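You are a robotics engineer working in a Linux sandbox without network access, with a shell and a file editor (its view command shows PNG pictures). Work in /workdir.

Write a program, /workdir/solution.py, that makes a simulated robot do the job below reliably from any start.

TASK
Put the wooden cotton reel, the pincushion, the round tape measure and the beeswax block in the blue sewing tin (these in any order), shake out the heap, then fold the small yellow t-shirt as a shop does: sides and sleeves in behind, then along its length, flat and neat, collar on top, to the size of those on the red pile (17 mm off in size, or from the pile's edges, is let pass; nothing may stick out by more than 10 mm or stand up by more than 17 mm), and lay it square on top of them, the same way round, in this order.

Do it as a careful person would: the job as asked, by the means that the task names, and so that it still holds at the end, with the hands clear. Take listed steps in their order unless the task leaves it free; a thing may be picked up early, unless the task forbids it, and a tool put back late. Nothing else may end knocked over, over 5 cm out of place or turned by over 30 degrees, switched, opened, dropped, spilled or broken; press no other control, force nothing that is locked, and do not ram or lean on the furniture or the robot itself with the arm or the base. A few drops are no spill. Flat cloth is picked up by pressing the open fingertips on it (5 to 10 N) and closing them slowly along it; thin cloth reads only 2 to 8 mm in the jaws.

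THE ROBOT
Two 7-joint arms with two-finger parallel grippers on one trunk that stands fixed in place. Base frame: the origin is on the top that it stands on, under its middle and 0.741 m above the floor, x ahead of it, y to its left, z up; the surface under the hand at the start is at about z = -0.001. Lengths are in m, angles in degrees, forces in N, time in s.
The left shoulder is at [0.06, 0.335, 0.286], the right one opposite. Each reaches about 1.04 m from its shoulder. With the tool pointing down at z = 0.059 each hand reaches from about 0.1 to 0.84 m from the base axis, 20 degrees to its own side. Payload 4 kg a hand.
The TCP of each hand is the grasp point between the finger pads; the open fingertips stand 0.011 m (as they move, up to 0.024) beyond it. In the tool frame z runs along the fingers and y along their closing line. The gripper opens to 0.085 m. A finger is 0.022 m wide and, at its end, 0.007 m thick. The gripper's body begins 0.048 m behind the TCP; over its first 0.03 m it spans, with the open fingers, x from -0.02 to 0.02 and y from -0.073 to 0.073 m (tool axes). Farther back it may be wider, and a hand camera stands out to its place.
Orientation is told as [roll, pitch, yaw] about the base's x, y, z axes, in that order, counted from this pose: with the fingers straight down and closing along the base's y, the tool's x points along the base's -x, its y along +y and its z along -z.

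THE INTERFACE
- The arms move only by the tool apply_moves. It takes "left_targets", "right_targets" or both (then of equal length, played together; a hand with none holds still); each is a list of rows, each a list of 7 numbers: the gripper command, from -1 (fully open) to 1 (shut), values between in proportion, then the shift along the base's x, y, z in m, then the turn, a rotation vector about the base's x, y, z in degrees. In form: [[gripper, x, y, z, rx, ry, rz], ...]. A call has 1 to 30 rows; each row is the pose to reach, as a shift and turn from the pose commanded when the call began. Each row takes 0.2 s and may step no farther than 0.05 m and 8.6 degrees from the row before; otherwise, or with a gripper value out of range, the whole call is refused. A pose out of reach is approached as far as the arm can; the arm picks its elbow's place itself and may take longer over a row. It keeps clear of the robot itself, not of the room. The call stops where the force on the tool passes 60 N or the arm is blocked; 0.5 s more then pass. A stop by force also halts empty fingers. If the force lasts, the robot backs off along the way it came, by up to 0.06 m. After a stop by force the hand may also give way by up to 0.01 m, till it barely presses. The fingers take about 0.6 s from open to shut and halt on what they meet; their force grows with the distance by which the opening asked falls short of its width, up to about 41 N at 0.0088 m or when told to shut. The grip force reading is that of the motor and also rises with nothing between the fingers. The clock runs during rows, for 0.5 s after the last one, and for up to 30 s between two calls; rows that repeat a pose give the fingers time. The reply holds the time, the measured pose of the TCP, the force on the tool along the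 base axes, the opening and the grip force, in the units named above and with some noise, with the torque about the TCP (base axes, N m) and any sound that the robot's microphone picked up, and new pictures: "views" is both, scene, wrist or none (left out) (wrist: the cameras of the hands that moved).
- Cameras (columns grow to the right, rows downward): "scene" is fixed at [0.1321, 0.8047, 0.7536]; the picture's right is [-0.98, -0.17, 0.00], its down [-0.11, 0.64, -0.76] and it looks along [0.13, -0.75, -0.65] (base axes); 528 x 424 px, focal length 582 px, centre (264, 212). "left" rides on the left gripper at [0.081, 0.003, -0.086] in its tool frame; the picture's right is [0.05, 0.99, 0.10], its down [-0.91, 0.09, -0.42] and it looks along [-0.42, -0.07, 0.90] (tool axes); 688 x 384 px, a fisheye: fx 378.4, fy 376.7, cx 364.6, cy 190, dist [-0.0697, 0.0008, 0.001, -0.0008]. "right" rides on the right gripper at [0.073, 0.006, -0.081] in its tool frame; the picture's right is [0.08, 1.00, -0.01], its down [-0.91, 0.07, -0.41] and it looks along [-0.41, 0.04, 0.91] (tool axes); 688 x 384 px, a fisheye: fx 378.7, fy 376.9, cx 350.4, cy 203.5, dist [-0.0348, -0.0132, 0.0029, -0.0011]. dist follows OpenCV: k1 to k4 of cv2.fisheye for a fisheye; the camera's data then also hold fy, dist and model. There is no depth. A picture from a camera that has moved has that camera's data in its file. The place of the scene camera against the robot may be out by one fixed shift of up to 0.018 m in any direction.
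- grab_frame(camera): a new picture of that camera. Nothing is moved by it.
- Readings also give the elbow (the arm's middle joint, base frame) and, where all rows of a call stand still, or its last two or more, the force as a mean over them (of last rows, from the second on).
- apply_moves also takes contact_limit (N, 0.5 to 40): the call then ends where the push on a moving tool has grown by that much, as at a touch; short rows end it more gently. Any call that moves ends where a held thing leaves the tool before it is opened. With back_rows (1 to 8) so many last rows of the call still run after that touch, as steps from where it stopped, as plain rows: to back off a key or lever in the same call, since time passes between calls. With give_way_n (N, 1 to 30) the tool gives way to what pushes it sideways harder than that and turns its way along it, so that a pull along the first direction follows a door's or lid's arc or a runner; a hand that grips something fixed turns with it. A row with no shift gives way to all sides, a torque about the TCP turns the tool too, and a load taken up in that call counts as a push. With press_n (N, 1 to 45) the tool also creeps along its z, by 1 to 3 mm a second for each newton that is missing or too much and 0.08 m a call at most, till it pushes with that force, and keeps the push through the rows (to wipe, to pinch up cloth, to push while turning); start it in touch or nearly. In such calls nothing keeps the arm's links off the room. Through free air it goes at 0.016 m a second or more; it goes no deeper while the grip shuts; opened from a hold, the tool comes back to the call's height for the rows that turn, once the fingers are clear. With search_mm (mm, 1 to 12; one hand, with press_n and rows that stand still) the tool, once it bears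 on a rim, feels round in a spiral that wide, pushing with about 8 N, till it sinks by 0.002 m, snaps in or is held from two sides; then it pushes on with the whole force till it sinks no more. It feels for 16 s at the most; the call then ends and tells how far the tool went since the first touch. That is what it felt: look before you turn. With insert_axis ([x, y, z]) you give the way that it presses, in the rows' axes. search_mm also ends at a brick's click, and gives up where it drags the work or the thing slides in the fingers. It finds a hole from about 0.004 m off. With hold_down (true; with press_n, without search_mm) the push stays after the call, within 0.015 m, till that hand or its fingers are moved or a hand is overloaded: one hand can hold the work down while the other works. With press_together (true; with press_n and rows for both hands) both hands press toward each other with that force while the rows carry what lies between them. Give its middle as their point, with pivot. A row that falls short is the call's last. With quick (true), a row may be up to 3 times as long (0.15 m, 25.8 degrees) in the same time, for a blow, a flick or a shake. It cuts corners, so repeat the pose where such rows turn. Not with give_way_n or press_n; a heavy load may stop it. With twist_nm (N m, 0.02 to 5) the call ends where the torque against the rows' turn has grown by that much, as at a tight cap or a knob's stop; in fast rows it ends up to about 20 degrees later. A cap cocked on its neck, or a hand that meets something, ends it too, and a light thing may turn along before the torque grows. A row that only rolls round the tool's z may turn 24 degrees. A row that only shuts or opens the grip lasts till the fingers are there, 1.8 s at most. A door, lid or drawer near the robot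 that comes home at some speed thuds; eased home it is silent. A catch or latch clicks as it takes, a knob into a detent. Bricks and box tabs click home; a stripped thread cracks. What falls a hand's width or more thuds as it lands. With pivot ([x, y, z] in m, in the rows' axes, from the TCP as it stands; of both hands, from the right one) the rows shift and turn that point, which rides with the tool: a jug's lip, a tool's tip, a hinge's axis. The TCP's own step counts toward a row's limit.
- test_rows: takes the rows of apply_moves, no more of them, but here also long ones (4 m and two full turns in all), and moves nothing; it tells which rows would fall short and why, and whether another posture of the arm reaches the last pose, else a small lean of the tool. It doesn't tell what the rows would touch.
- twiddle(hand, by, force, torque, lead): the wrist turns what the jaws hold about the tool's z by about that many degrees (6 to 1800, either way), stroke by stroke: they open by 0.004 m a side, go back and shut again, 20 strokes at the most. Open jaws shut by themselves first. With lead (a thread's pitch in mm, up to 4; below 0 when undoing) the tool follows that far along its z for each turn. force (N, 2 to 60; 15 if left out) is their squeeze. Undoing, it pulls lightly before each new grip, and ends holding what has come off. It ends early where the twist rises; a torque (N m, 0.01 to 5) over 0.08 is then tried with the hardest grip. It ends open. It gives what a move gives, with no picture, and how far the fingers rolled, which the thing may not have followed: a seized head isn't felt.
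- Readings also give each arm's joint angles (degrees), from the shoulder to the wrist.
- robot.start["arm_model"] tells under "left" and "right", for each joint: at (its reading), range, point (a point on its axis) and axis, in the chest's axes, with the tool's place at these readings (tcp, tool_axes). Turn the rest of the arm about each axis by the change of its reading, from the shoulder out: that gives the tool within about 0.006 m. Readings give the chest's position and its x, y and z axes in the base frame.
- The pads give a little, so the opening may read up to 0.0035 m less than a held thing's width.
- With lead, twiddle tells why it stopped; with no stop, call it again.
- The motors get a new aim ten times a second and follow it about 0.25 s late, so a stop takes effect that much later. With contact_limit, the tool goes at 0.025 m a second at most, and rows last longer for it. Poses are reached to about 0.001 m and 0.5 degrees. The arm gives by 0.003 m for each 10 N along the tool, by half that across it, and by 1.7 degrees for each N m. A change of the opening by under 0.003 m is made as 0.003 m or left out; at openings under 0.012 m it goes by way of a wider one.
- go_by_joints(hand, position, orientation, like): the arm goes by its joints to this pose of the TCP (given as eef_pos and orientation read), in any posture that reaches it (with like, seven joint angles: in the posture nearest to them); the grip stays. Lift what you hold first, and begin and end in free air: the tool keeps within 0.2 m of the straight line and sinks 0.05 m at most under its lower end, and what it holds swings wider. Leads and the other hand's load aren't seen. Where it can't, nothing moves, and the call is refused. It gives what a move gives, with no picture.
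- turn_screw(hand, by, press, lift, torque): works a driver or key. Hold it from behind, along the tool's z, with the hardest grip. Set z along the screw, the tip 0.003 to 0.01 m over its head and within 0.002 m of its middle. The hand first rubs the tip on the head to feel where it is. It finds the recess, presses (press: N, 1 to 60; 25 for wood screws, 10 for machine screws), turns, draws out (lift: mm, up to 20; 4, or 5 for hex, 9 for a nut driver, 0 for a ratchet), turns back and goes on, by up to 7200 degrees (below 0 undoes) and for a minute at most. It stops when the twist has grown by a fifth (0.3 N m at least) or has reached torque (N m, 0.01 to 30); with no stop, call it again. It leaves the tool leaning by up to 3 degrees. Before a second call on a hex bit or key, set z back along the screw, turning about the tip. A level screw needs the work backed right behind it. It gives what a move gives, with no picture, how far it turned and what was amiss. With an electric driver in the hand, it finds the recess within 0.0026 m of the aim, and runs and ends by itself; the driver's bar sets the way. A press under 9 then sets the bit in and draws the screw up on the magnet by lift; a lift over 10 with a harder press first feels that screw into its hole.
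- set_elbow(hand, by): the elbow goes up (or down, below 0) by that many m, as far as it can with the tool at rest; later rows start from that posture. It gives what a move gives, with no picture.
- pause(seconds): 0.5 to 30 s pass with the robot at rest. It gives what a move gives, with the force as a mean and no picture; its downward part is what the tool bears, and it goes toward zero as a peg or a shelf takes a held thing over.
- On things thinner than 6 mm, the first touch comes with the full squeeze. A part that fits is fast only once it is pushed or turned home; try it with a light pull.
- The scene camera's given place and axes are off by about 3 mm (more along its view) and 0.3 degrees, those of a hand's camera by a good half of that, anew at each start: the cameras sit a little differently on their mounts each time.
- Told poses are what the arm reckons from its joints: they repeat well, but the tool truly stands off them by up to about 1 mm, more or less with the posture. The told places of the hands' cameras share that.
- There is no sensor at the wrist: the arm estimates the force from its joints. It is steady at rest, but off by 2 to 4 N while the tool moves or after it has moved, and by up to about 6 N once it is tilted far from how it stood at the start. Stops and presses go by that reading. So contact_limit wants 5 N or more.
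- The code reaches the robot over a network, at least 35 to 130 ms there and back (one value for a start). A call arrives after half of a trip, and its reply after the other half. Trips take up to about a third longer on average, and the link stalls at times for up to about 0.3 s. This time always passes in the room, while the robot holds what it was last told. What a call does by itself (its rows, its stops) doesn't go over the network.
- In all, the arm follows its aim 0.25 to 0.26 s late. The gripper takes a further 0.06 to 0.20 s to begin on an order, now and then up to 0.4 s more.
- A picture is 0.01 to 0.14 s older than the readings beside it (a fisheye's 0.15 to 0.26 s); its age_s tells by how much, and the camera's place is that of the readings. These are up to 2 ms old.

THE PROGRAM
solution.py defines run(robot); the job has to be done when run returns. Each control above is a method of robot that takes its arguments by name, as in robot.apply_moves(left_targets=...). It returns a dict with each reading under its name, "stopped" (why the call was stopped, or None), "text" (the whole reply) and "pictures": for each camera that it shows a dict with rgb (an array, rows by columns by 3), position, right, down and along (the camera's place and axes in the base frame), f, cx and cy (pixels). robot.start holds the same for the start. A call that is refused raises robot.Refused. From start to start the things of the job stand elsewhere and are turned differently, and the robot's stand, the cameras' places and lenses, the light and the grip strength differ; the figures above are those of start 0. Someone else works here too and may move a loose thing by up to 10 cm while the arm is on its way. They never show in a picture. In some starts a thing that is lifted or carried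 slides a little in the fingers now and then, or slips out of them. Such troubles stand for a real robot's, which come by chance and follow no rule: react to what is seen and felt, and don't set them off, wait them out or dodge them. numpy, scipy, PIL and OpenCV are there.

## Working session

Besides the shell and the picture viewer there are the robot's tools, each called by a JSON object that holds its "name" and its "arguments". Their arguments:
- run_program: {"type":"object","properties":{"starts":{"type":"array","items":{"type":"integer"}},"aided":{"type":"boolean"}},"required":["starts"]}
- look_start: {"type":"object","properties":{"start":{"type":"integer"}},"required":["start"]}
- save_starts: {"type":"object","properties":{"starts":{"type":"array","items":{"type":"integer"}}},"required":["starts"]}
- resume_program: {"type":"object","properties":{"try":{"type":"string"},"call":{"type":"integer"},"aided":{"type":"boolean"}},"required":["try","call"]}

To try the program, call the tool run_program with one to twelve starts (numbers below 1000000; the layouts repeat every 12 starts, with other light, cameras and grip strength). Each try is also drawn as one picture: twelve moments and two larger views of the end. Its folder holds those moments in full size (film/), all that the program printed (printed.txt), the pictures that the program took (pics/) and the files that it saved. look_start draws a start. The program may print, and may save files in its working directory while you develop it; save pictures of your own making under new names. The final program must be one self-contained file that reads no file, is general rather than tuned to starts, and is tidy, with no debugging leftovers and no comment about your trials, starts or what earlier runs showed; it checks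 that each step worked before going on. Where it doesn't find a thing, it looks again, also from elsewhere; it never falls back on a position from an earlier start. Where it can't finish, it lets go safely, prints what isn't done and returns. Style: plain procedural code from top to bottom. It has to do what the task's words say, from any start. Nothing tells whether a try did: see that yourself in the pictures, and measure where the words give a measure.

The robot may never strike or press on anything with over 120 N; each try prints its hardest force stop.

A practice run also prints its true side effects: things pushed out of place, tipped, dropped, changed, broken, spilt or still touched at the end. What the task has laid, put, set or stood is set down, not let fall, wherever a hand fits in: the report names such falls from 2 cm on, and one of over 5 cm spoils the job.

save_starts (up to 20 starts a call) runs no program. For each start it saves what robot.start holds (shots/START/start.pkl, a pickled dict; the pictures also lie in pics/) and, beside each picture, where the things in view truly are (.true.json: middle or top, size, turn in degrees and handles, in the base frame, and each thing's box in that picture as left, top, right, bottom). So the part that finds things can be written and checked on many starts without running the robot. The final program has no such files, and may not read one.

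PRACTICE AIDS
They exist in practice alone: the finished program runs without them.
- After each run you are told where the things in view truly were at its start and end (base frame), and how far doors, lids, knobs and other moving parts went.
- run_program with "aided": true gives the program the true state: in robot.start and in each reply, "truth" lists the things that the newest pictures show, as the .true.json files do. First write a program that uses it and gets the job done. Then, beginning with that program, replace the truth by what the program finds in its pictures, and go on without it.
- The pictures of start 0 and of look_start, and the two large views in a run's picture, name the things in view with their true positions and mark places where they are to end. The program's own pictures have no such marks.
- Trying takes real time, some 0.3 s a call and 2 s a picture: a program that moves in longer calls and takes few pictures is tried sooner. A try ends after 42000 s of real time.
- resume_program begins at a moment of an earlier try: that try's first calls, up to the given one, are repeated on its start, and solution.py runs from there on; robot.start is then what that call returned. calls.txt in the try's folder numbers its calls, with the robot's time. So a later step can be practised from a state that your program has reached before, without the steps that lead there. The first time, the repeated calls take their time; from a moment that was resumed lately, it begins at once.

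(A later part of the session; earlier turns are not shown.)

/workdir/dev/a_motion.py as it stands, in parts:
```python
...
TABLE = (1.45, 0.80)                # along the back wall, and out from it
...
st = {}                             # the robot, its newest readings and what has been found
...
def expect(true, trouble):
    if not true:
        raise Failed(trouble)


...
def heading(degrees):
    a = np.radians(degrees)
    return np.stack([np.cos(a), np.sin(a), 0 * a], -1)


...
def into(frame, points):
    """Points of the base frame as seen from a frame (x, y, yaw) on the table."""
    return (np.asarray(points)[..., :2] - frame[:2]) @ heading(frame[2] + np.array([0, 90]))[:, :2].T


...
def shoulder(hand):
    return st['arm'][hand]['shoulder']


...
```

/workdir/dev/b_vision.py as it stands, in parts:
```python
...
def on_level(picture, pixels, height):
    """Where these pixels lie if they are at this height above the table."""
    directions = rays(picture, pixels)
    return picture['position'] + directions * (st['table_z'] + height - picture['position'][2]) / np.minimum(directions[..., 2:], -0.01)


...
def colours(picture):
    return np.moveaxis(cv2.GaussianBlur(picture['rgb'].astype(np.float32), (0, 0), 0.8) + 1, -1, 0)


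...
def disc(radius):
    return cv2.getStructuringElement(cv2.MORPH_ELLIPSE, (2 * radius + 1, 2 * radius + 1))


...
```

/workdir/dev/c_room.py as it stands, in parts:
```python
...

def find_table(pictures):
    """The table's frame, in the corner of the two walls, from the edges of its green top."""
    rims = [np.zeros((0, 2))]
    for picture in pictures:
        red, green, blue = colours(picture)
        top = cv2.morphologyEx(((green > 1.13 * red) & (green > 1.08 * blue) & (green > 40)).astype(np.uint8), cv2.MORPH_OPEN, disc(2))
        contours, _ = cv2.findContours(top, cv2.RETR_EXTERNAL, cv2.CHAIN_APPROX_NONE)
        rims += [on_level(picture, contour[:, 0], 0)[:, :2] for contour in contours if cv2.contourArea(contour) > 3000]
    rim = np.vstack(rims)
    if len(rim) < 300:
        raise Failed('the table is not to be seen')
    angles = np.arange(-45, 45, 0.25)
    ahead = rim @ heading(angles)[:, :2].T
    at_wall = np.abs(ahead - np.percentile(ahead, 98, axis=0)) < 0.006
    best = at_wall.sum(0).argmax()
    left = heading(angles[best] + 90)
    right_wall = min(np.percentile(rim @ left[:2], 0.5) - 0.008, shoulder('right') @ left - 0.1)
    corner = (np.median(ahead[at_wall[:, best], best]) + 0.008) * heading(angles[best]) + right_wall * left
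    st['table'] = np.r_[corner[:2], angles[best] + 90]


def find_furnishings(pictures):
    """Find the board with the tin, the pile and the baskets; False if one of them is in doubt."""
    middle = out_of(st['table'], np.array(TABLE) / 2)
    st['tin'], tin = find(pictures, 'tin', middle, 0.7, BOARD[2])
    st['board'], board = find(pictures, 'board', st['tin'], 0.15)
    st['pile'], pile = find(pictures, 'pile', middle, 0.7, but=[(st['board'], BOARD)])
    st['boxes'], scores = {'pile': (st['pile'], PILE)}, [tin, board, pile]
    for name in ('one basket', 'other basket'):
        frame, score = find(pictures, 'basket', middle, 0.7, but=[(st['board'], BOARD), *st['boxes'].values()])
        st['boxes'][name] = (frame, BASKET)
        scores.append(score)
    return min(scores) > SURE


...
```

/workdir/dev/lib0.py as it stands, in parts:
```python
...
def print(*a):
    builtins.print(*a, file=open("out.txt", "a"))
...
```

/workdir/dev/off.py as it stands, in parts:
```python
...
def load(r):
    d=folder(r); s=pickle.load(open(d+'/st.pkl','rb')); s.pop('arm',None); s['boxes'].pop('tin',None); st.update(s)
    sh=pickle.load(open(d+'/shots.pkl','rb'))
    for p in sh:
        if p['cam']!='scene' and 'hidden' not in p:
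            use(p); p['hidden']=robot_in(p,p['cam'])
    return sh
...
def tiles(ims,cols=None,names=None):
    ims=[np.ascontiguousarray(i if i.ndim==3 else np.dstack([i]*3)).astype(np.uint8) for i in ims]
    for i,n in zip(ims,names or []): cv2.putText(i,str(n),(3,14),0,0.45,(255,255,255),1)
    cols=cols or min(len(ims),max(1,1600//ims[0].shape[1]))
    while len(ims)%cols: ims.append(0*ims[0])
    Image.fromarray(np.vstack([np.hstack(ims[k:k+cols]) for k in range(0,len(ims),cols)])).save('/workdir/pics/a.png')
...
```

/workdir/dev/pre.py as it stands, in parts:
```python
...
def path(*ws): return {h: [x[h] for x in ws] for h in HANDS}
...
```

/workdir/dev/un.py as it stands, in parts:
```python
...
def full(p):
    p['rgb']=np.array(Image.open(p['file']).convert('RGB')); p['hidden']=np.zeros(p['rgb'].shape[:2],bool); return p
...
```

View /workdir/pics/a.png

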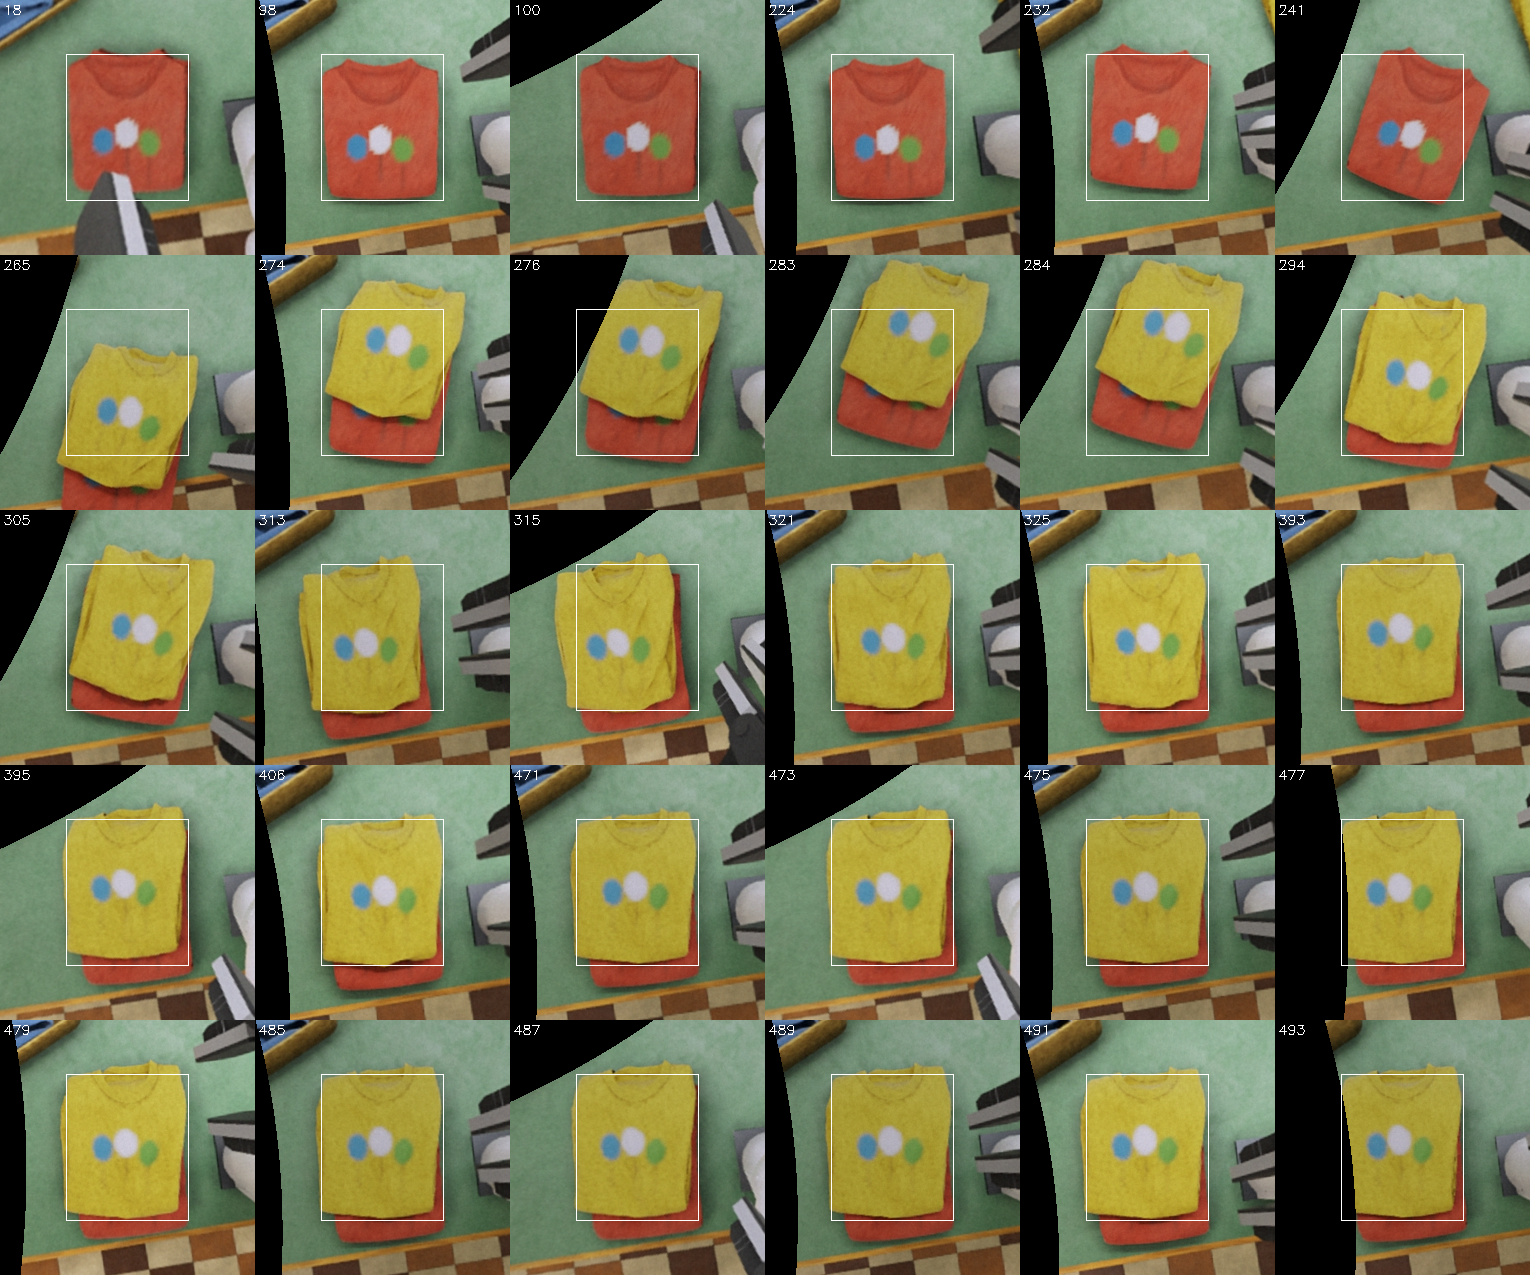

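```bash
cd /workdir; cat dev/e_cloth.py
```

```text
# ---------------------------------------------------------------- handling cloth

SIDE = {'left': 1, 'right': -1}
WIDTH, LENGTH = 0.17, 0.219         # between the creases of the sides, and from the shoulders to the last crease
DIAGONAL = 0.455                    # from a held sleeve to the held far corner of the hem

# The shirt's outline on the folding place: laid down by a sleeve and the far corner of the hem, and lying open.
ACROSS = np.array([(-124, 262), (-146, 184), (-110, 160), (-130, -236), (-112, -252), (-54, -184), (76, -100), (96, -142),
                   (172, -130), (180, -26), (154, 102), (86, 190), (-20, 240)]) / 1000
OPEN = np.array([(-200, -160), (45, -162), (35, -200), (110, -245), (175, -175), (222, -55), (222, 55), (175, 175),
                 (110, 245), (35, 200), (45, 162), (-200, 160)]) / 1000
STRIP = np.clip(OPEN, [-1, -WIDTH / 2], [1, WIDTH / 2])


def cloth_map(pictures, frame, height):
    """Where the pictures show yellow cloth round a frame, and where they show the table at all."""
    yellow, known = from_above(pictures, yellowness, frame, REACH, height)
    yellow = cv2.morphologyEx(yellow * (free_room(out_of(frame, grid(REACH, CELL)), but='pile') > 0), cv2.MORPH_OPEN, disc(3))
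    return (yellow > np.clip(0.48 * yellow.max(), 0.15, 0.22)).astype(np.uint8), known


def see_cloth(frame, points, height=0.004, heights=(0.42, 0.52, 0.6), rounds=3, steep=1):
    """The outline of the yellow cloth in a frame, from pictures of these points and of where it goes on beyond them."""
    pictures = []
    for _ in range(rounds):
        pictures += view(points, heights, enough=0.95, steep=steep)
        st['pictures'], (st['cloth'], known) = pictures, cloth_map(pictures, frame, height)
        outline = outline_of(st['cloth'])
        if outline is None or area(outline) < 0.002:
            outline, points = None, patch(frame, (-0.3, -0.3), (0.3, 0.3))
            continue
        unseen = ~known & (cv2.dilate(filled(outline).astype(np.uint8), disc(3)) > 0)
        if unseen.sum() < 25:
            break
        points = out_of(frame, grid(REACH, CELL)[~known & (cv2.dilate(unseen.astype(np.uint8), disc(15)) > 0)][::20], height)
    if outline is None:
        raise Failed('the yellow shirt is not to be seen')
    return outline


def print_shows(outline):
    """Whether the newest map shows the shirt's print, which is on its front."""
    inner = cv2.erode(filled(outline).astype(np.uint8), disc(15))
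    return (inner > st['cloth']).sum() * CELL ** 2 > 0.0006


def walk(outline, index, distance):
    """The place on an outline that lies this far on from one of its points, and the way out there."""
    smooth = ndimage.gaussian_filter1d(np.roll(outline, -index, 0), 3, axis=0, mode='wrap')
    gone = np.cumsum(length(np.diff(smooth, axis=0, prepend=smooth[:1])))
    k = np.abs(gone - distance % gone[-1]).argmin()
    along = unit(smooth[(k + 10) % len(smooth)] - smooth[k - 10])
    return smooth[k], np.array([along[1], -along[0]])


def footing(place, out, cloth, inner=0.0, outer=0.04):
    """The nearest place on the cloth from which the fingers, so far in and out of it, stand on one level."""
    shifts = lattice((-0.036, -0.036), (0.036, 0.036), 19)
    under = placed(np.insert(place[:2] + shifts, 2, out, axis=1), lattice((-inner - 0.011, -0.015), (outer + 0.011, 0.015)))
    steps = sum(np.ptp(np.sign(beside(st[name], size, under)), axis=1) for name, size in (('board', BOARD), ('pile', PILE)))
    depths = np.array([cv2.pointPolygonTest(cloth[:, :2].astype(np.float32), point, True) for point in place[:2] + shifts])
    return place + np.r_[shifts[(length(shifts) + 0.1 * steps + (depths < np.clip(depths[len(depths) // 2], 0.011, 0.016))).argmin()], 0]


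def plan_pinch(spots, then={}, gap=0.04, sweep=1.0):
    """A plan to pinch up cloth at spots (place, bearing of the outer finger) and go on by the waypoints `then`.

    With a sweep of 1 the inner finger stays at the place while the outer one comes to it.
    """
    paths, shifts = {}, {}
    for hand, (place, out) in spots.items():
        shifts[hand], axes = sweep * gap / 2 * heading(out), tool(out + 90)
        middle = place + shifts[hand]
        middle[2] += level(patch(np.r_[middle[:2], out], (-gap / 2 - 0.008, -0.012), (gap / 2 + 0.008, 0.012)))
        paths[hand] = [(middle + up * UP, axes, slack) for up, slack in ((0.13, 46), (0.05, -35), (0, -35))] + then.get(hand, [])
    return dict(plan_either_way(paths, gap), shifts=shifts)


def pinch(best):
    """Pinch as planned, a little farther in where the jaws stay empty, and give the waypoints that are to follow."""
    begin(best)
    empty, middle = best['path'], np.mean([path[2][0] for path in best['path'].values()], 0)
    for deeper in (0, 0.4, 0.8):
        inward = {hand: deeper * (0.025 * unit(middle - path[2][0]) - best['shifts'][hand]) for hand, path in empty.items()}
        move({hand: [(path[1][0] + inward[hand], path[1][1], best['gap'])] for hand, path in empty.items()})
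        move({hand: [(path[2][0] + inward[hand] + 0.008 * UP, path[2][1])] for hand, path in empty.items()}, contact_limit=12)
        parts = np.r_[np.zeros(5), np.linspace(0, 1, 7)]
        rows = {hand + '_targets': [[grip_value(best['gap'] * (1 - part)), *(-part * best['shifts'][hand]), 0, 0, 0] for part in parts]
                for hand in empty}
        command('apply_moves', **rows, press_n=8)
        st['gap'].update(dict.fromkeys(empty, 0.0))
        empty = {hand: path for hand, path in empty.items() if jaw(hand) < 0.0008}
        expect(all(jaw(hand) < 0.017 for hand in best['path']), 'the fingers hold more than cloth')
        if not empty:
            return {hand: path[3:] for hand, path in best['path'].items()}
        move({hand: [(pose(hand)[0] + 0.012 * UP,), (None, None, 0.025)] for hand in empty})
    raise Failed('the fingers find no cloth')


def kept(moved):
    if not moved:
        raise Failed('the cloth left a hand')


def release():
    """Lower whatever the hands hold, from high up toward the folding place, open them and go clear."""
    hands = [hand for hand in HANDS if holds(hand)]
    heights = {hand: pose(hand)[0][2] - st['table_z'] - level(pose(hand)[0]) for hand in hands}
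    if max(heights.values(), default=0) > 0.05:
        lows = {hand: pose(hand)[0] + 0.5 * (heights[hand] > 0.2) * (at(st.get('place', st['tin'])) - pose(hand)[0]) for hand in hands}
        with contextlib.suppress(Failed):
            carry({hand: [(at(low, level(low) + 0.05), upright(hand), 86)] for hand, low in lows.items()})
    if hands:
        with contextlib.suppress(Failed):
            move({hand: [(None, None, 0.035)] for hand in hands})
            carry({hand: [(pose(hand)[0] + 0.12 * UP, upright(hand), 46)] for hand in hands})


def abreast(frame, width, stations, axes):
    """Waypoints for both hands side by side over a frame: (forward, height, lean allowed) each."""
    def over(spot, height):
        return at(spot, max(height, level(patch(spot, (-0.03, -0.02), (0.03, 0.02))) + 0.006))

    return {hand: [(over(shifted(frame, x, SIDE[hand] * width / 2), height), axes[hand], slack) for x, height, slack in stations]
            for hand in HANDS}


def shake():
    swing = 0.035 * heading(st['place'][2])
    paths = {hand: [(pose(hand)[0] + f * swing, upright(hand), 60) for f in (1, 1, -1, -1, 1, 1, 0)] for hand in HANDS}
    kept(carry(paths, pace=0.1, rest=3, quick=True))


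def plan_tip(hand, frame, outline, tip, deep, closings, then=((0.0, 0.37, 60), (0.17, 0.29, 60), (-0.11, 0.04, 46))):
    """A plan to pinch the cloth a little way in from a tip of its outline, with the closing line turned from it by one of some angles."""
    inward = unit(outline[length(outline - tip) < 0.05].mean(0) - tip)
    place, cloth, gap = out_of(frame, tip + deep * inward), out_of(frame, outline), 0.02 + deep
    return cheapest((plan_pinch({hand: (footing(place, closing, cloth, gap / 2, gap / 2), closing)},
                                abreast(st['across'], DIAGONAL, then, dict.fromkeys(HANDS, tool(closing + 90))), gap, sweep=0)
                     for closing in frame[2] + bearing(inward) + np.array(closings)), BARRED)


def far_corner(frame, outline, way):
    """The corner of an outline that lies farthest toward a bearing."""
    along, across = into(np.r_[outline.mean(0), way - frame[2]], outline).T
    return outline[(along + 0.35 * np.abs(across)).argmax()]


def sleeve_tip(outline):
    """The likely tip of a sleeve of a tangled shirt: a sharp corner next to a deep notch, both rather on its far side."""
    hull = cv2.convexHull(outline.astype(np.float32))
    notch = outline[([cv2.pointPolygonTest(hull, point, True) for point in outline] + 0.2 * outline[:, 0]).argmax()]
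    blunt = cv2.GaussianBlur(filled(outline).astype(float), (0, 0), 0.02 / CELL)[tuple(np.round((outline.T + REACH) / CELL).astype(int))]
    return outline[(blunt + ((length(outline - notch) - 0.1) / 0.16) ** 2 - outline[:, 0]).argmin()]


def take_tip(frame, outline, tip):
    """Take a tip of the cloth with the left hand; where that is out of its reach, the right hand draws it nearer first."""
    deep, closings = 0.035 if level(out_of(frame, outline)) == PILE[2] else 0.018, (0, 45, -45, 90)
    best = plan_tip('left', frame, outline, tip, deep, closings)
    if best['cost'] >= BARRED:
        pinch(plan_tip('right', frame, outline, tip, deep, closings, then=()))
        frame, (start, _), axes = shifted(st['place'], 0.15, 0.2), pose('right'), upright('right')
        carry({'right': [(start + 0.08 * UP, axes, 60), (at(frame, 0.06), axes, 60)]})
        release()
        outline = see_cloth(frame, patch(frame, (-0.12, -0.12), (0.12, 0.12)), 0.01, rounds=1)
        best = plan_tip('left', frame, outline, far_corner(frame, outline, bearing(at(frame) - start)), 0.018, closings)
    pinch(best)


def trail(height):
    """Let the shirt hang from the left hand and lay it down till the hand is this high; give a frame along its tail."""
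    place, axes = st['place'], upright('left')
    path = [(pose('left')[0] + 0.1 * UP, axes, 46), (out_of(place, (-0.07, -0.1), 0.57), axes, 86),
            (out_of(place, (-0.08, -0.12), 0.52), axes, 86), (out_of(place, (0.06, 0.24), height), axes, 60)]
    make_way('right', arm_balls('left', plan({'left': path}, True)['q']['left']).reshape(-1, 4))
    kept(carry({'left': path[:2]}, rest=2))
    kept(carry({'left': path[2:]}))
    return shifted(np.r_[path[3][0][:2], bearing(path[2][0] - path[3][0])], 0.3)


def take_tail():
    """Take the lowest tip of the hanging shirt with the right hand; a shirt that hangs too short is laid down instead."""
    frame, cells = trail(0.24), grid(REACH, CELL)
    cloth, _ = cloth_map(view(patch(frame, (-0.06, -0.13), (0.14, 0.13)), (0.33, 0.42), enough=0.95), frame, 0.004)
    cloth *= length(cells) < 0.25
    if cloth[length(cells) < 0.16].sum() * CELL ** 2 < 0.0025:
        st['loose'] = trail(0.05)[2]
        raise Failed('the shirt hangs in a bundle')
    pieces = cloth * filled(outline_of(cv2.dilate(cloth, disc(20))))
    tip = cells.reshape(-1, 2)[(pieces * (length(cells - [-0.3, 0]) - 0.35 * cells[..., 1])).argmax()]
    outline = outline_of(pieces * (length(cells - tip) < 0.09))
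    pinch(plan_tip('right', frame, outline, tip, 0.03, (90, 55, 125, 20)))


def lay_across():
    """Stretch the shirt between the hands, shake it out, lay it down and give its outline."""
    axes = {hand: upright(hand) for hand in HANDS}
    raised = abreast(st['across'], DIAGONAL, [(0.0, 0.37, 60)], axes)
    kept(carry({hand: [(pose(hand)[0] + 0.06 * UP, axes[hand], 46)] + raised[hand] for hand in HANDS}))
    shake()
    carry(abreast(st['across'], DIAGONAL - 0.01, [(0.17, 0.31, 60), (0.17, 0.27, 60), (-0.11, 0.02, 35)], axes))
    release()
    return see_cloth(st['across'], patch(st['across'], (-0.1, -0.2), (0.2, 0.2)), 0.008, rounds=2)


def plan_shoulders(outline):
    """A plan to take the shoulders of a shirt that lies across, let it hang and lay it open."""
    place, spots = st['across'], {}
    cuff = (into(best_fit(outline, ACROSS, 24), outline) @ [0.8, -0.6]).argmax()
    for hand in HANDS:
        point, out = walk(outline, cuff, 0.286 + SIDE[hand] * 0.196)
        ways = [(footing(out_of(place, point - 0.028 * out), way, out_of(place, outline)), way)
                for way in place[2] + bearing(out) + np.array([0, 25, -25, 45, -45])]
        spots[hand] = cheapest((dict(plan_pinch({hand: way}), way=way) for way in ways), 15)['way']
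    stations = [(0.03, 0.15, 60), (-0.1, 0.42, 60), *[(-0.23, 0.41, 60)] * 3,
                (-0.22, 0.36, 60), (-0.12, 0.3, 60), (0.15, 0.06, 46), (0.165, 0.008, 35)]
    return plan_pinch(spots, abreast(st['place'], 0.344, stations, dict.fromkeys(HANDS, tool(place[2] + 90))))


def edge(outline, xs, side):
    """How far an outline reaches to one side at these places along it."""
    there = np.abs(outline[:, 0] - np.asarray(xs)[..., None]) < 1.5 * CELL
    return side * np.where(there, side * outline[:, 1], -1).max(-1)


def lined_up(frame, outline):
    """A frame along the shirt's middle with its origin half a shirt from the hem, and the outline in it."""
    for _ in range(3):
        hem = np.median(edge(outline[:, ::-1], np.linspace(-0.06, 0.06, 7), -1))
        xs = hem + np.linspace(0.06, 0.18, 7)
        slope, offset = np.polyfit(xs, (edge(outline, xs, 1) + edge(outline, xs, -1)) / 2, 1)
        shift = np.array([hem + 0.2, offset + slope * (hem + 0.2), np.degrees(np.arctan(slope))])
        frame, outline = shifted(frame, *shift), into(shift, outline)
    return frame, outline


def arc(start, reach, skew, out, end, lean, aside):
    """Waypoints that turn held cloth over a line `reach` inward of it, leave it `end` above the surface and go clear."""
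    line, path = start - reach * heading(out), []
    end += level(patch(np.r_[line[:2], out], (-reach - 0.03, -0.02), (-reach + 0.03, 0.02)))
    for angle in range(30, 181, 30):
        part = angle / 180
        across, up, _ = [reach - 0.004 * part, reach, 0] * heading(angle)
        path.append((line + across * heading(out) + (0.003 + 0.85 * up + end * part) * UP + min(1, 2 * part) * aside,
                     tool(out + 90 + skew, lean * max(0, 1.5 * part - 0.5), out), 46))
    away = path[-1][0] - 0.03 * heading(out)
    return path + [(away + up * UP, *path[-1][1:]) for up in (0.02, 0.1)]


def plan_fold(cloth, grips, out, end, gap, lean, stretch=0.0):
    """A plan to pinch cloth at two grips (place, distance from the fold, skew of the jaws) and fold it over."""
    places = [footing(place, out + skew, cloth, outer=gap) for place, _, skew in grips]
    grips = [(place, reach + (place - wanted) @ heading(out), skew) for place, (wanted, reach, skew) in zip(places, grips)]
    middle = (grips[0][0] + grips[1][0]) / 2
    order = sorted((HANDS, HANDS[::-1]), key=lambda hands: sum(length(grip[0] - shoulder(hand)) ** 2 for hand, grip in zip(hands, grips)))
    plans = (plan_pinch({hand: (place, out + skew) for hand, (place, _, skew) in zip(hands, grips)},
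                        {hand: arc(*grip, out, end, lean, stretch * unit(grip[0] - middle)) for hand, grip in zip(hands, grips)}, gap)
             for hands in order)
    return cheapest(map(dearer, plans, (0, lack(length(places[0] - places[1]), 0.25, 0.01))), 20)


def plan_side(frame, outline, side, line):
    """A plan to fold a side in by its hem and its sleeve."""
    sleeve = np.arange(0.03, 0.14, 0.004)
    cuff = sleeve[(ndimage.uniform_filter1d(side * edge(outline, sleeve, side), 7) + 0.15 * sleeve).argmax()]
    hem = np.median(edge(outline[:, ::-1], side * np.linspace(0.1, 0.13, 5), -1))

    def grip(x, deep, more, skew=0):
        y = edge(outline, max(x, hem + 0.035), side) - side * deep
        return out_of(frame, (x, y)), side * (y - line) + more, side * skew

    return cheapest((plan_fold(out_of(frame, outline), [grip(hem + 0.04 - skew / 4000, 0.024, 0.003, skew), grip(cuff, deep, 0.005)],
                               frame[2] + 90 * side, 0.012, 0.04, 30)
                     for skew, deep in ((0, 0.024), (35, 0.024), (0, 0.045), (55, 0.024), (80, 0.024), (35, 0.06))), 60)


def plan_length(frame, outline):
    """A plan to fold the collar end over the hem end by the shoulders."""
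    xs = np.r_[-0.17:-0.08:0.02, 0.08:0.17:0.02]
    slope, offset = np.polyfit(xs, (edge(outline, xs, 1) + edge(outline, xs, -1)) / 2, 1)
    shift = np.array([0, offset, np.degrees(np.arctan(slope))])
    frame, outline, ys = shifted(frame, *shift), into(shift, outline), np.array([-0.068, 0.068])
    xs, line = edge(outline[:, ::-1], ys, 1), outline[:, 0].max() - LENGTH
    return cheapest((plan_fold(out_of(frame, outline),
                               [(out_of(frame, (x, y), 0.003), x - line, skew) for x, y, skew in zip(xs - deep, ys, skews)],
                               frame[2], 0.015, gap, 10, 0.007)
                     for skews in ((0, 0), (0, 35), (-35, 0)) for deep, gap in ((0.04, 0.05), (0.035, 0.036))), 60)


def lead_cloth(best):
    """Pinch cloth, lead it as planned and take the last two steps with open fingers."""
    then = pinch(best)
    kept(follow({hand: path[:-2] for hand, path in then.items()}, 0.03))
    move({hand: [(None, None, 0.025)] for hand in then})
    follow({hand: path[-2:] for hand, path in then.items()}, 0.02)


def stroke(frame, start, end, height, gap=0.025, closings=(90, 0, 45, 135), rise=0.0):
    """Set the open fingertips down at a spot in a frame and lead them to another, if a hand gets there."""
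    stations = [(start, 0.12, 46), (start, 0.05, -35), (start, 0, -35), *[(end, rise, -35)] * 3, (end, 0.05, -35), (end, 0.12, 46)]
    paths = [[(out_of(frame, spot, height + up), tool(frame[2] + closing + 90), slack) for spot, up, slack in stations]
             for closing in closings]
    best = cheapest((plan_either_way({hand: path}, gap) for path in paths for hand in HANDS), 30)
    with contextlib.suppress(Failed):
        begin(best)
        move({hand: [(*waypoint, gap) for waypoint in path[1:]] for hand, path in best['path'].items()}, 0.025)


def packet_of(frame, outline):
    """The frame of a folded shirt (x toward the collar, as about in the given frame) and the outline in it."""
    for _ in range(3):
        middle = (outline.min(0) + outline.max(0)) / 2
        xs, ys = middle[0] + np.linspace(-0.085, 0.05, 12), middle[1] + np.linspace(-0.07, 0.07, 12)
        left, right, crease = edge(outline, xs, 1), edge(outline, xs, -1), edge(outline[:, ::-1], ys, -1)
        slope = (np.polyfit(xs, left, 1)[0] + np.polyfit(xs, right, 1)[0] - np.polyfit(ys, crease, 1)[0]) / 3
        shift = np.array([(np.median(crease) + outline[:, 0].max()) / 2, np.median(left + right) / 2, np.degrees(np.arctan(slope))])
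        frame, outline = shifted(frame, *shift), into(shift, outline)
    return frame, outline
```

```bash
cd /workdir; cat > dev/wb.py <<'E'
exec(open('/workdir/dev/un.py').read())
TAB={k:pickle.load(open(f'/workdir/runs/055_start{120+k}/st.pkl','rb'))['table'] for k in range(12)}
def all_starts():
    best={}
    for d in sorted(glob.glob('/workdir/shots/*'))+sorted(glob.glob('/workdir/runs/*_start*')):
        n=int(re.search(r'(\d+)$',d)[1])
        if not os.path.exists(d+'/pics/000_left.json'): continue
        if 'runs' in d:
            c=open(d+'/calls.txt').readline() if os.path.exists(d+'/calls.txt') else ''
            if not c.startswith('1 '): continue
            ref=json.load(open(f'/workdir/shots/{n%12}/pics/000_left.json'))['position']
            if np.linalg.norm(np.array(ref)-json.load(open(d+'/pics/000_left.json'))['position'])>0.1: continue
        best[n]=d
    return best
def first_pics(d,most=2):
    out=[]
    for f in sorted(glob.glob(d+'/pics/*.json')):
        if 'scene' in f or 'true' in f: continue
        p={k:(np.array(v) if isinstance(v,list) else v) for k,v in json.load(open(f)).items()}
        p['file']=f[:-5]+'.png'; p['hand']='left' if 'left' in f else 'right'; out.append(full(p))
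        if len(out)>=most: break
    return out
st['table_z']=-0.004
E
cat > /tmp/w1.py <<'E'
exec(open('/workdir/dev/wb.py').read())
S=all_starts(); print(len(S)); rows=[]
px=np.stack(np.meshgrid(np.arange(0,688,4),np.arange(0,230,4)),-1)
for n,d in S.items():
    for p in first_pics(d):
        w=into(TAB[n%12],on_level(p,px,0)); c=np.moveaxis(colours(p),0,-1)[px[...,1],px[...,0]]
        wall=(w.min(-1)<-0.03); tab=(w.min(-1)>0.015)&(w.min(-1)<0.06)
        f=lambda m: np.r_[m.mean(),np.median(c[m][:,1]/c[m][:,0]),np.median(c[m][:,1]/c[m][:,2]),np.median(c[m][:,1])] if m.sum()>20 else np.full(4,np.nan)
        rows.append(np.r_[n,p['hand']=='left',f(wall),f(tab)])
R=np.array(rows); np.save('/tmp/R.npy',R)
print(np.nanpercentile(R[:,2:],[0,2,10,50,90,98,100],axis=0)); print(np.isnan(R).sum(0))
print(R[np.argsort(-np.nan_to_num(R[:,3]))[:10]]); print(R[np.argsort(R[:,7])[:10]])
print(np.nanpercentile(R[:,7:10]/R[:,3:6],[0,2,10,50,90,98,100],axis=0))
for k in range(12):
    print(k,[np.nanmean(R[(R[:,0]%12==k)&(R[:,1]==h),2]).round(2) for h in (1,0)],TAB[k])
E
python3 /tmp/w1.py 2>&1 | grep -v Warn
```

```text
  print(k,[np.nanmean(R[(R[:,0]%12==k)&(R[:,1]==h),2]).round(2) for h in (1,0)],TAB[k])
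83
[[  0.003   0.706   0.993  39.223   0.003   0.579   1.083  32.818]
 [  0.004   0.873   1.002  98.565   0.003   0.623   1.138  35.173]
 [  0.017   0.922   1.024 122.69    0.008   0.704   1.227  48.889]
 [  0.085   0.993   1.091 165.27    0.048   1.229   1.403 111.487]
 [  0.277   1.044   1.172 201.343   0.097   1.382   1.624 148.812]
 [  0.324   1.092   1.259 209.53    0.108   1.464   1.99  170.891]
 [  0.373   1.147   1.649 217.695   0.126   1.508   3.54  174.477]]
[ 0  0 50 50 50 50 12 12 12 12]
[[2015.       1.       0.297    1.147    1.117  217.695    0.097    1.464    1.477  124.848]
 [  35.       1.       0.316    1.115    1.12   177.845    0.09     1.424    1.411  136.021]
 [  35.       0.       0.142    1.099    1.087  180.27     0.078    1.464    1.433  135.315]
 [  31.       1.       0.281    1.076    1.103  152.617    0.1      1.364    1.417  114.182]
 [  79.       0.       0.1      1.069    1.088  146.91     0.068    1.508    1.572  115.475]
 [  64.       0.       0.02     1.069    1.239  126.947    0.029    0.736    2.068   54.108]
 [   4.       0.       0.075    1.063    1.162  196.943    0.032    1.395    1.589  123.522]
 [  16.       0.       0.044    1.06     1.137  142.269    0.031    0.777    1.588   57.972]
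 [   1.       0.       0.059    1.059    1.062  158.13     0.03     1.42     1.416   89.438]
 [ 139.       0.       0.094    1.049    1.092  201.734    0.061    1.394    1.416  128.409]]
[[  28.       1.         nan      nan      nan      nan    0.004    0.579    1.319   41.923]
 [1009.       1.         nan      nan      nan      nan    0.012    0.586    1.539   52.638]
 [  10.       0.         nan      nan      nan      nan    0.027    0.593    1.282   55.322]
 [ 129.       0.       0.115    0.92     1.     154.245    0.034    0.623    1.39    35.155]
 [  38.       0.       0.036    1.       1.025  119.912    0.031    0.629    1.227   35.455]
 [1016.       0.       0.034    1.021    1.131  192.205    0.027    0.633    1.58    56.965]
 [  48.       0.       0.012    0.879    1.138  148.47     0.04     0.637    1.339   55.382]
 [1009.       0.       0.003    0.902    1.121  134.127    0.027    0.645    1.735   53.192]
 [   5.       0.       0.043    0.896    1.048  158.848    0.029    0.649    1.377   55.871]
 [ 116.       0.       0.037    0.975    1.089   98.273    0.031    0.652    1.361   33.783]]
[[0.621 0.956 0.228]
 [0.671 1.072 0.252]
 [0.721 1.135 0.324]
 [1.233 1.282 0.666]
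 [1.349 1.432 0.889]
 [1.404 1.631 0.995]
 [1.434 1.684 1.039]]
0 [np.float64(0.03), np.float64(0.07)] [  0.773  -0.311 100.75 ]
1 [np.float64(nan), np.float64(0.06)] [ 0.748 -0.421 91.5  ]
2 [np.float64(0.02), np.float64(0.04)] [ 0.728 -0.416 93.   ]
3 [np.float64(nan), np.float64(0.04)] [ 0.707 -0.496 87.25 ]
4 [np.float64(0.02), np.float64(0.04)] [ 0.701 -1.022 89.25 ]
5 [np.float64(nan), np.float64(0.04)] [ 0.615 -0.534 80.25 ]
6 [np.float64(nan), np.float64(0.04)] [ 0.691 -0.459 88.   ]
7 [np.float64(0.25), np.float64(0.08)] [  0.936  -0.239 129.75 ]
8 [np.float64(0.02), np.float64(0.06)] [ 0.572 -0.679 76.   ]
9 [np.float64(0.05), np.float64(0.07)] [  0.75   -0.309 101.   ]
10 [np.float64(nan), np.float64(0.04)] [ 0.634 -0.529 83.75 ]
11 [np.float64(0.25), np.float64(0.12)] [  0.886  -0.305 124.25 ]
```

```bash
cd /workdir; cat > /tmp/w2.py <<'E'
exec(open('/workdir/dev/wb.py').read())
import inspect
S=all_starts()
src=open('/workdir/dev/c_room.py').read(); src=src[src.index('def find_table'):src.index('def find_furnishings')]
old=find_table
def green_top(picture):
    red, green, blue = colours(picture)
    tint = green / red * ((green > 1.08 * blue) & (green > 40))
    return tint > max(1.05, 0.85 * np.percentile(tint, 95))
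a=src.index('        red, green, blue'); b=src.index('        contours')
exec(src[:a]+"        top = cv2.morphologyEx(green_top(picture).astype(np.uint8), cv2.MORPH_OPEN, disc(2))\n"+src[b:]); new=find_table
def err(f,ps,n):
    try: f(ps)
    except Failed: return np.array([9,9,99.])
    t=TAB[n%12]; q=np.array([0.5,0]); return np.r_[into(st['table'],q)-into(t,q),st['table'][2]-t[2]]
P={n:first_pics(d) for n,d in S.items()}
for gain in ((1,1,1),(0.88,1,1),(1.12,1,1),(1,1,0.88),(1,1,1.12),(0.6,0.6,0.6),(1.3,1.3,1.3)):
    for f in (old,new):
        E=np.array([err(f,[dict(p,rgb=np.clip(p['rgb']*np.array(gain),0,255).astype(np.uint8)) for p in ps],n) for n,ps in P.items()])
        bad=[(n,e.round(3).tolist()) for n,e in zip(P,E) if e[0]>0.03 or abs(e[1])>0.02 or abs(e[2])>3]
        print(gain,f is new,np.percentile(np.abs(E[:,1:]),[50,95],axis=0).ravel(),len(bad),bad[:5])
E
python3 /tmp/w2.py 2>&1 | grep -v Warn
```

```text
(1, 1, 1) False [0.003 0.25  0.008 0.5  ] 1 [(2015, [0.407, 0.41, -32.75])]
(1, 1, 1) True [0.003 0.25  0.009 0.725] 0 []
(0.88, 1, 1) False [ 0.21   3.5    0.592 55.95 ] 60 [(0, [1.3, 0.593, 16.5]), (1, [0.113, 0.296, -17.25]), (104, [0.481, 0.416, 22.5]), (107, [0.254, 0.31, -28.0]), (11, [0.619, 0.321, -32.75])]
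(0.88, 1, 1) True [0.003 0.25  0.009 0.75 ] 1 [(2007, [0.027, 0.049, -9.0])]
(1.12, 1, 1) False [ 0.005  0.5    9.    99.   ] 22 [(103, [9.0, 9.0, 99.0]), (140, [9.0, 9.0, 99.0]), (20, [9.0, 9.0, 99.0]), (28, [9.0, 9.0, 99.0]), (32, [9.0, 9.0, 99.0])]
(1.12, 1, 1) True [0.003 0.25  0.008 0.725] 1 [(2007, [9.0, 9.0, 99.0])]
(1, 1, 0.88) False [0.003 0.25  0.008 0.5  ] 1 [(2015, [0.411, 0.41, -32.25])]
(1, 1, 0.88) True [0.003 0.25  0.009 0.5  ] 0 []
(1, 1, 1.12) False [0.003 0.25  0.012 0.975] 4 [(103, [9.0, 9.0, 99.0]), (140, [9.0, 9.0, 99.0]), (2015, [0.007, 0.036, -4.5]), (36, [9.0, 9.0, 99.0])]
(1, 1, 1.12) True [0.003 0.25  0.009 0.75 ] 3 [(103, [9.0, 9.0, 99.0]), (140, [9.0, 9.0, 99.0]), (36, [9.0, 9.0, 99.0])]
(0.6, 0.6, 0.6) False [0.003 0.25  0.008 0.5  ] 1 [(2015, [0.436, 0.413, -32.25])]
(0.6, 0.6, 0.6) True [0.003 0.25  0.009 0.5  ] 0 []
(1.3, 1.3, 1.3) False [0.003 0.25  0.008 0.5  ] 1 [(2015, [0.009, 0.055, 0.75])]
(1.3, 1.3, 1.3) True [0.003 0.25  0.009 0.725] 0 []
```

```bash
cd /workdir; cat > /tmp/w3.py <<'E'
exec(open('/tmp/w2.py').read().split("P={")[0])
P={n:first_pics(d) for n,d in S.items()}
def green_top(picture):
    red, green, blue = colours(picture)
    tint = green / red * ((green > K[0] * blue) & (green > 40))
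    return tint > max(K[1], K[2] * np.percentile(tint, K[3]))
for K in ((1,1.0,0.87,95),(1,1.0,0.89,92),(1,1.0,0.91,90)):
  print(K)
  for gain in ((1,1,1),(0.88,1,1),(1.12,1,1),(1,1,1.12)):
    E=np.array([err(new,[dict(p,rgb=np.clip(p['rgb']*np.array(gain),0,255).astype(np.uint8)) for p in ps],n) for n,ps in P.items()])
    bad=[(n,e.round(3).tolist()) for n,e in zip(P,E) if e[0]>0.03 or abs(e[1])>0.02 or abs(e[2])>3]
    print(gain,np.percentile(np.abs(E[:,1:]),[50,95,100],axis=0).ravel(),len(bad),bad[:5])
K=(1,1.0,0.89,92)
tiles([x for n in (2007,103,2015) for p in P[n] for x in (p['rgb'][::2,::2],255*green_top(p)[::2,::2])],4)
E
python3 /tmp/w3.py 2>&1 | grep -v Warn
```

```text
(1, 1.0, 0.87, 95)
(1, 1, 1) [0.003 0.25  0.008 0.5   0.012 0.75 ] 0 []
(0.88, 1, 1) [0.003 0.25  0.008 0.5   0.012 0.75 ] 0 []
(1.12, 1, 1) [0.003 0.25  0.009 0.725 0.012 0.75 ] 0 []
(1, 1, 1.12) [0.003 0.25  0.008 0.725 0.012 0.75 ] 0 []
(1, 1.0, 0.89, 92)
(1, 1, 1) [0.003 0.25  0.008 0.5   0.012 0.75 ] 0 []
(0.88, 1, 1) [0.003 0.25  0.008 0.5   0.012 0.75 ] 0 []
(1.12, 1, 1) [0.002 0.25  0.009 0.725 0.012 0.75 ] 0 []
(1, 1, 1.12) [0.003 0.25  0.008 0.5   0.012 0.75 ] 0 []
(1, 1.0, 0.91, 90)
(1, 1, 1) [0.003 0.25  0.008 0.5   0.011 0.75 ] 0 []
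(0.88, 1, 1) [0.003 0.25  0.008 0.5   0.011 0.75 ] 0 []
(1.12, 1, 1) [0.003 0.25  0.009 0.5   0.011 0.75 ] 0 []
(1, 1, 1.12) [0.003 0.25  0.008 0.725 0.011 1.   ] 0 []
```

View /workdir/pics/a.png

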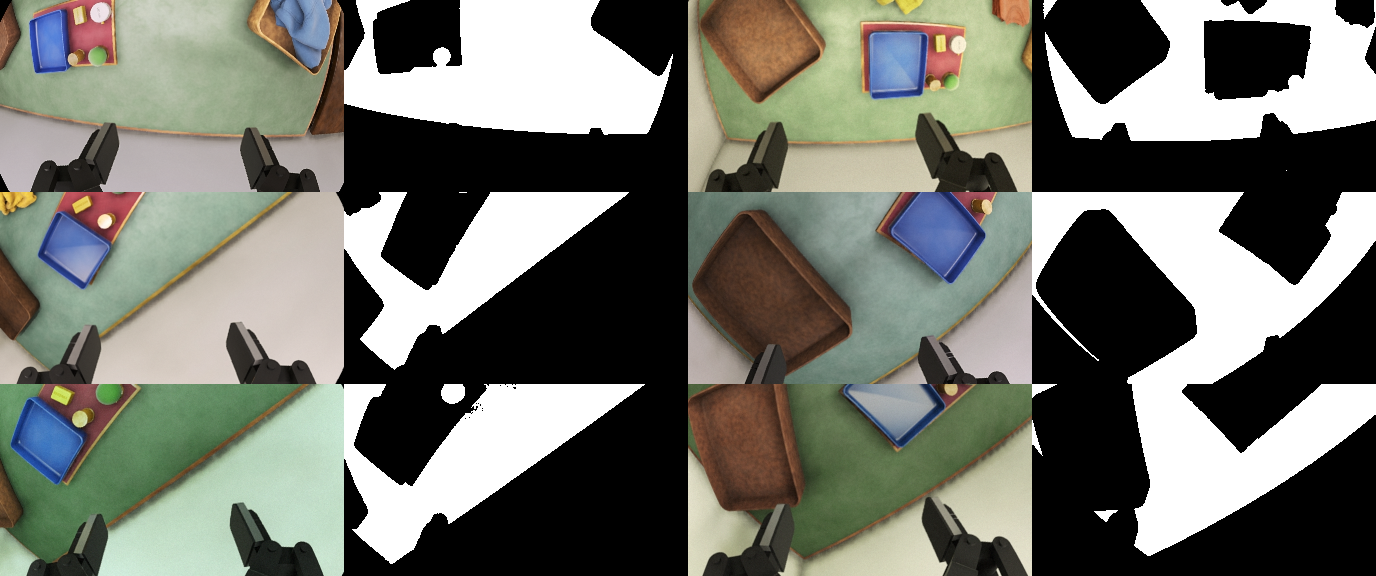

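```bash
cd /workdir; rm -rf /tmp/dev_bak_064; cp -r dev /tmp/dev_bak_064; python3 - <<'E'
f='/workdir/dev/c_room.py'; s=open(f).read()
old=s[s.index('def find_table'):s.index('def find_furnishings')]
new='''def green_top(picture):
    """The pixels that are nearly as green as the greenest part of a picture, whatever its colour cast."""
    red, green, blue = colours(picture)
    tint = green / red * (green > np.maximum(blue, 40))
    return cv2.morphologyEx(np.uint8(tint > max(1, 0.87 * np.percentile(tint, 95))), cv2.MORPH_OPEN, disc(2))


def find_table(pictures):
    """The table's frame, in the corner of the two walls, from the edges of its green top."""
    rims = [np.zeros((0, 2))]
    for picture in pictures:
        contours, _ = cv2.findContours(green_top(picture), cv2.RETR_EXTERNAL, cv2.CHAIN_APPROX_NONE)
        rims += [on_level(picture, contour[:, 0], 0)[:, :2] for contour in contours if cv2.contourArea(contour) > 3000]
    rim = np.vstack(rims)
    expect(len(rim) > 300, 'the table is not to be seen')
    angles = np.arange(-45, 45, 0.25)
    ahead = rim @ heading(angles)[:, :2].T
    at_wall = np.abs(ahead - np.percentile(ahead, 98, axis=0)) < 0.006
    best = at_wall.sum(0).argmax()
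    back_wall, left = np.median(ahead[at_wall[:, best], best]) + 0.008, heading(angles[best] + 90)
    expect(back_wall < TABLE[1], 'the table is not to be told from the wall')
    right_wall = min(np.percentile(rim @ left[:2], 0.5) - 0.008, shoulder('right') @ left - 0.1)
    st['table'] = np.r_[(back_wall * heading(angles[best]) + right_wall * left)[:2], angles[best] + 90]


'''
open(f,'w').write(s.replace(old,new))
E
cat > /tmp/w4.py <<'E'
exec(open('/workdir/dev/wb.py').read())
S=all_starts()
def err(f,ps,n):
    try: f(ps)
    except Failed: return np.array([9,9,99.])
    t=TAB[n%12]; q=np.array([0.5,0]); return np.r_[into(st['table'],q)-into(t,q),st['table'][2]-t[2]]
print([into(t,(0,0))[1].round(3) for t in TAB.values()])
for most in (2,3,4,6):
  P={n:first_pics(d,most) for n,d in S.items()}
  for gain in ((1,1,1),(0.9,1,1),(1.1,1,1)):
    E=np.array([err(find_table,[dict(p,rgb=np.clip(p['rgb']*np.array(gain),0,255).astype(np.uint8)) for p in ps],n) for n,ps in P.items()])
    bad=[(n,e.round(3).tolist()) for n,e in zip(P,E) if e[0]>0.03 or abs(e[1])>0.02 or abs(e[2])>3]
    print(most,gain,np.percentile(np.abs(E),[50,95,100],axis=0).ravel(),len(bad),bad[:5])
E
python3 /tmp/w4.py
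```

```text
[np.float64(0.702), np.float64(0.736), np.float64(0.705), np.float64(0.73), np.float64(0.714), np.float64(0.696), np.float64(0.706), np.float64(0.567), np.float64(0.72), np.float64(0.677), np.float64(0.688), np.float64(0.561)]
2 (1, 1, 1) [0.003 0.003 0.25  0.012 0.008 0.5   0.019 0.012 0.75 ] 0 []
2 (0.9, 1, 1) [0.003 0.003 0.25  0.012 0.008 0.5   0.019 0.012 0.75 ] 0 []
2 (1.1, 1, 1) [0.003 0.002 0.25  0.012 0.008 0.5   0.019 0.012 0.75 ] 0 []
3 (1, 1, 1) [0.004 0.003 0.25  0.01  0.008 0.75  0.012 0.011 0.75 ] 0 []
3 (0.9, 1, 1) [0.004 0.003 0.25  0.011 0.008 0.75  0.012 0.011 0.75 ] 0 []
3 (1.1, 1, 1) [0.003 0.003 0.25  0.01  0.008 0.725 0.012 0.011 0.75 ] 0 []
4 (1, 1, 1) [0.004 0.003 0.25  0.01  0.008 0.5   0.013 0.01  0.75 ] 0 []
4 (0.9, 1, 1) [0.004 0.003 0.25  0.011 0.008 0.5   0.013 0.01  0.75 ] 0 []
4 (1.1, 1, 1) [0.004 0.003 0.25  0.01  0.008 0.5   0.013 0.01  0.75 ] 0 []
6 (1, 1, 1) [0.004 0.003 0.25  0.01  0.008 0.5   0.012 0.011 0.75 ] 0 []
6 (0.9, 1, 1) [0.004 0.003 0.25  0.01  0.008 0.5   0.012 0.011 1.   ] 0 []
6 (1.1, 1, 1) [0.004 0.003 0.25  0.01  0.008 0.5   0.012 0.011 0.75 ] 0 []
```

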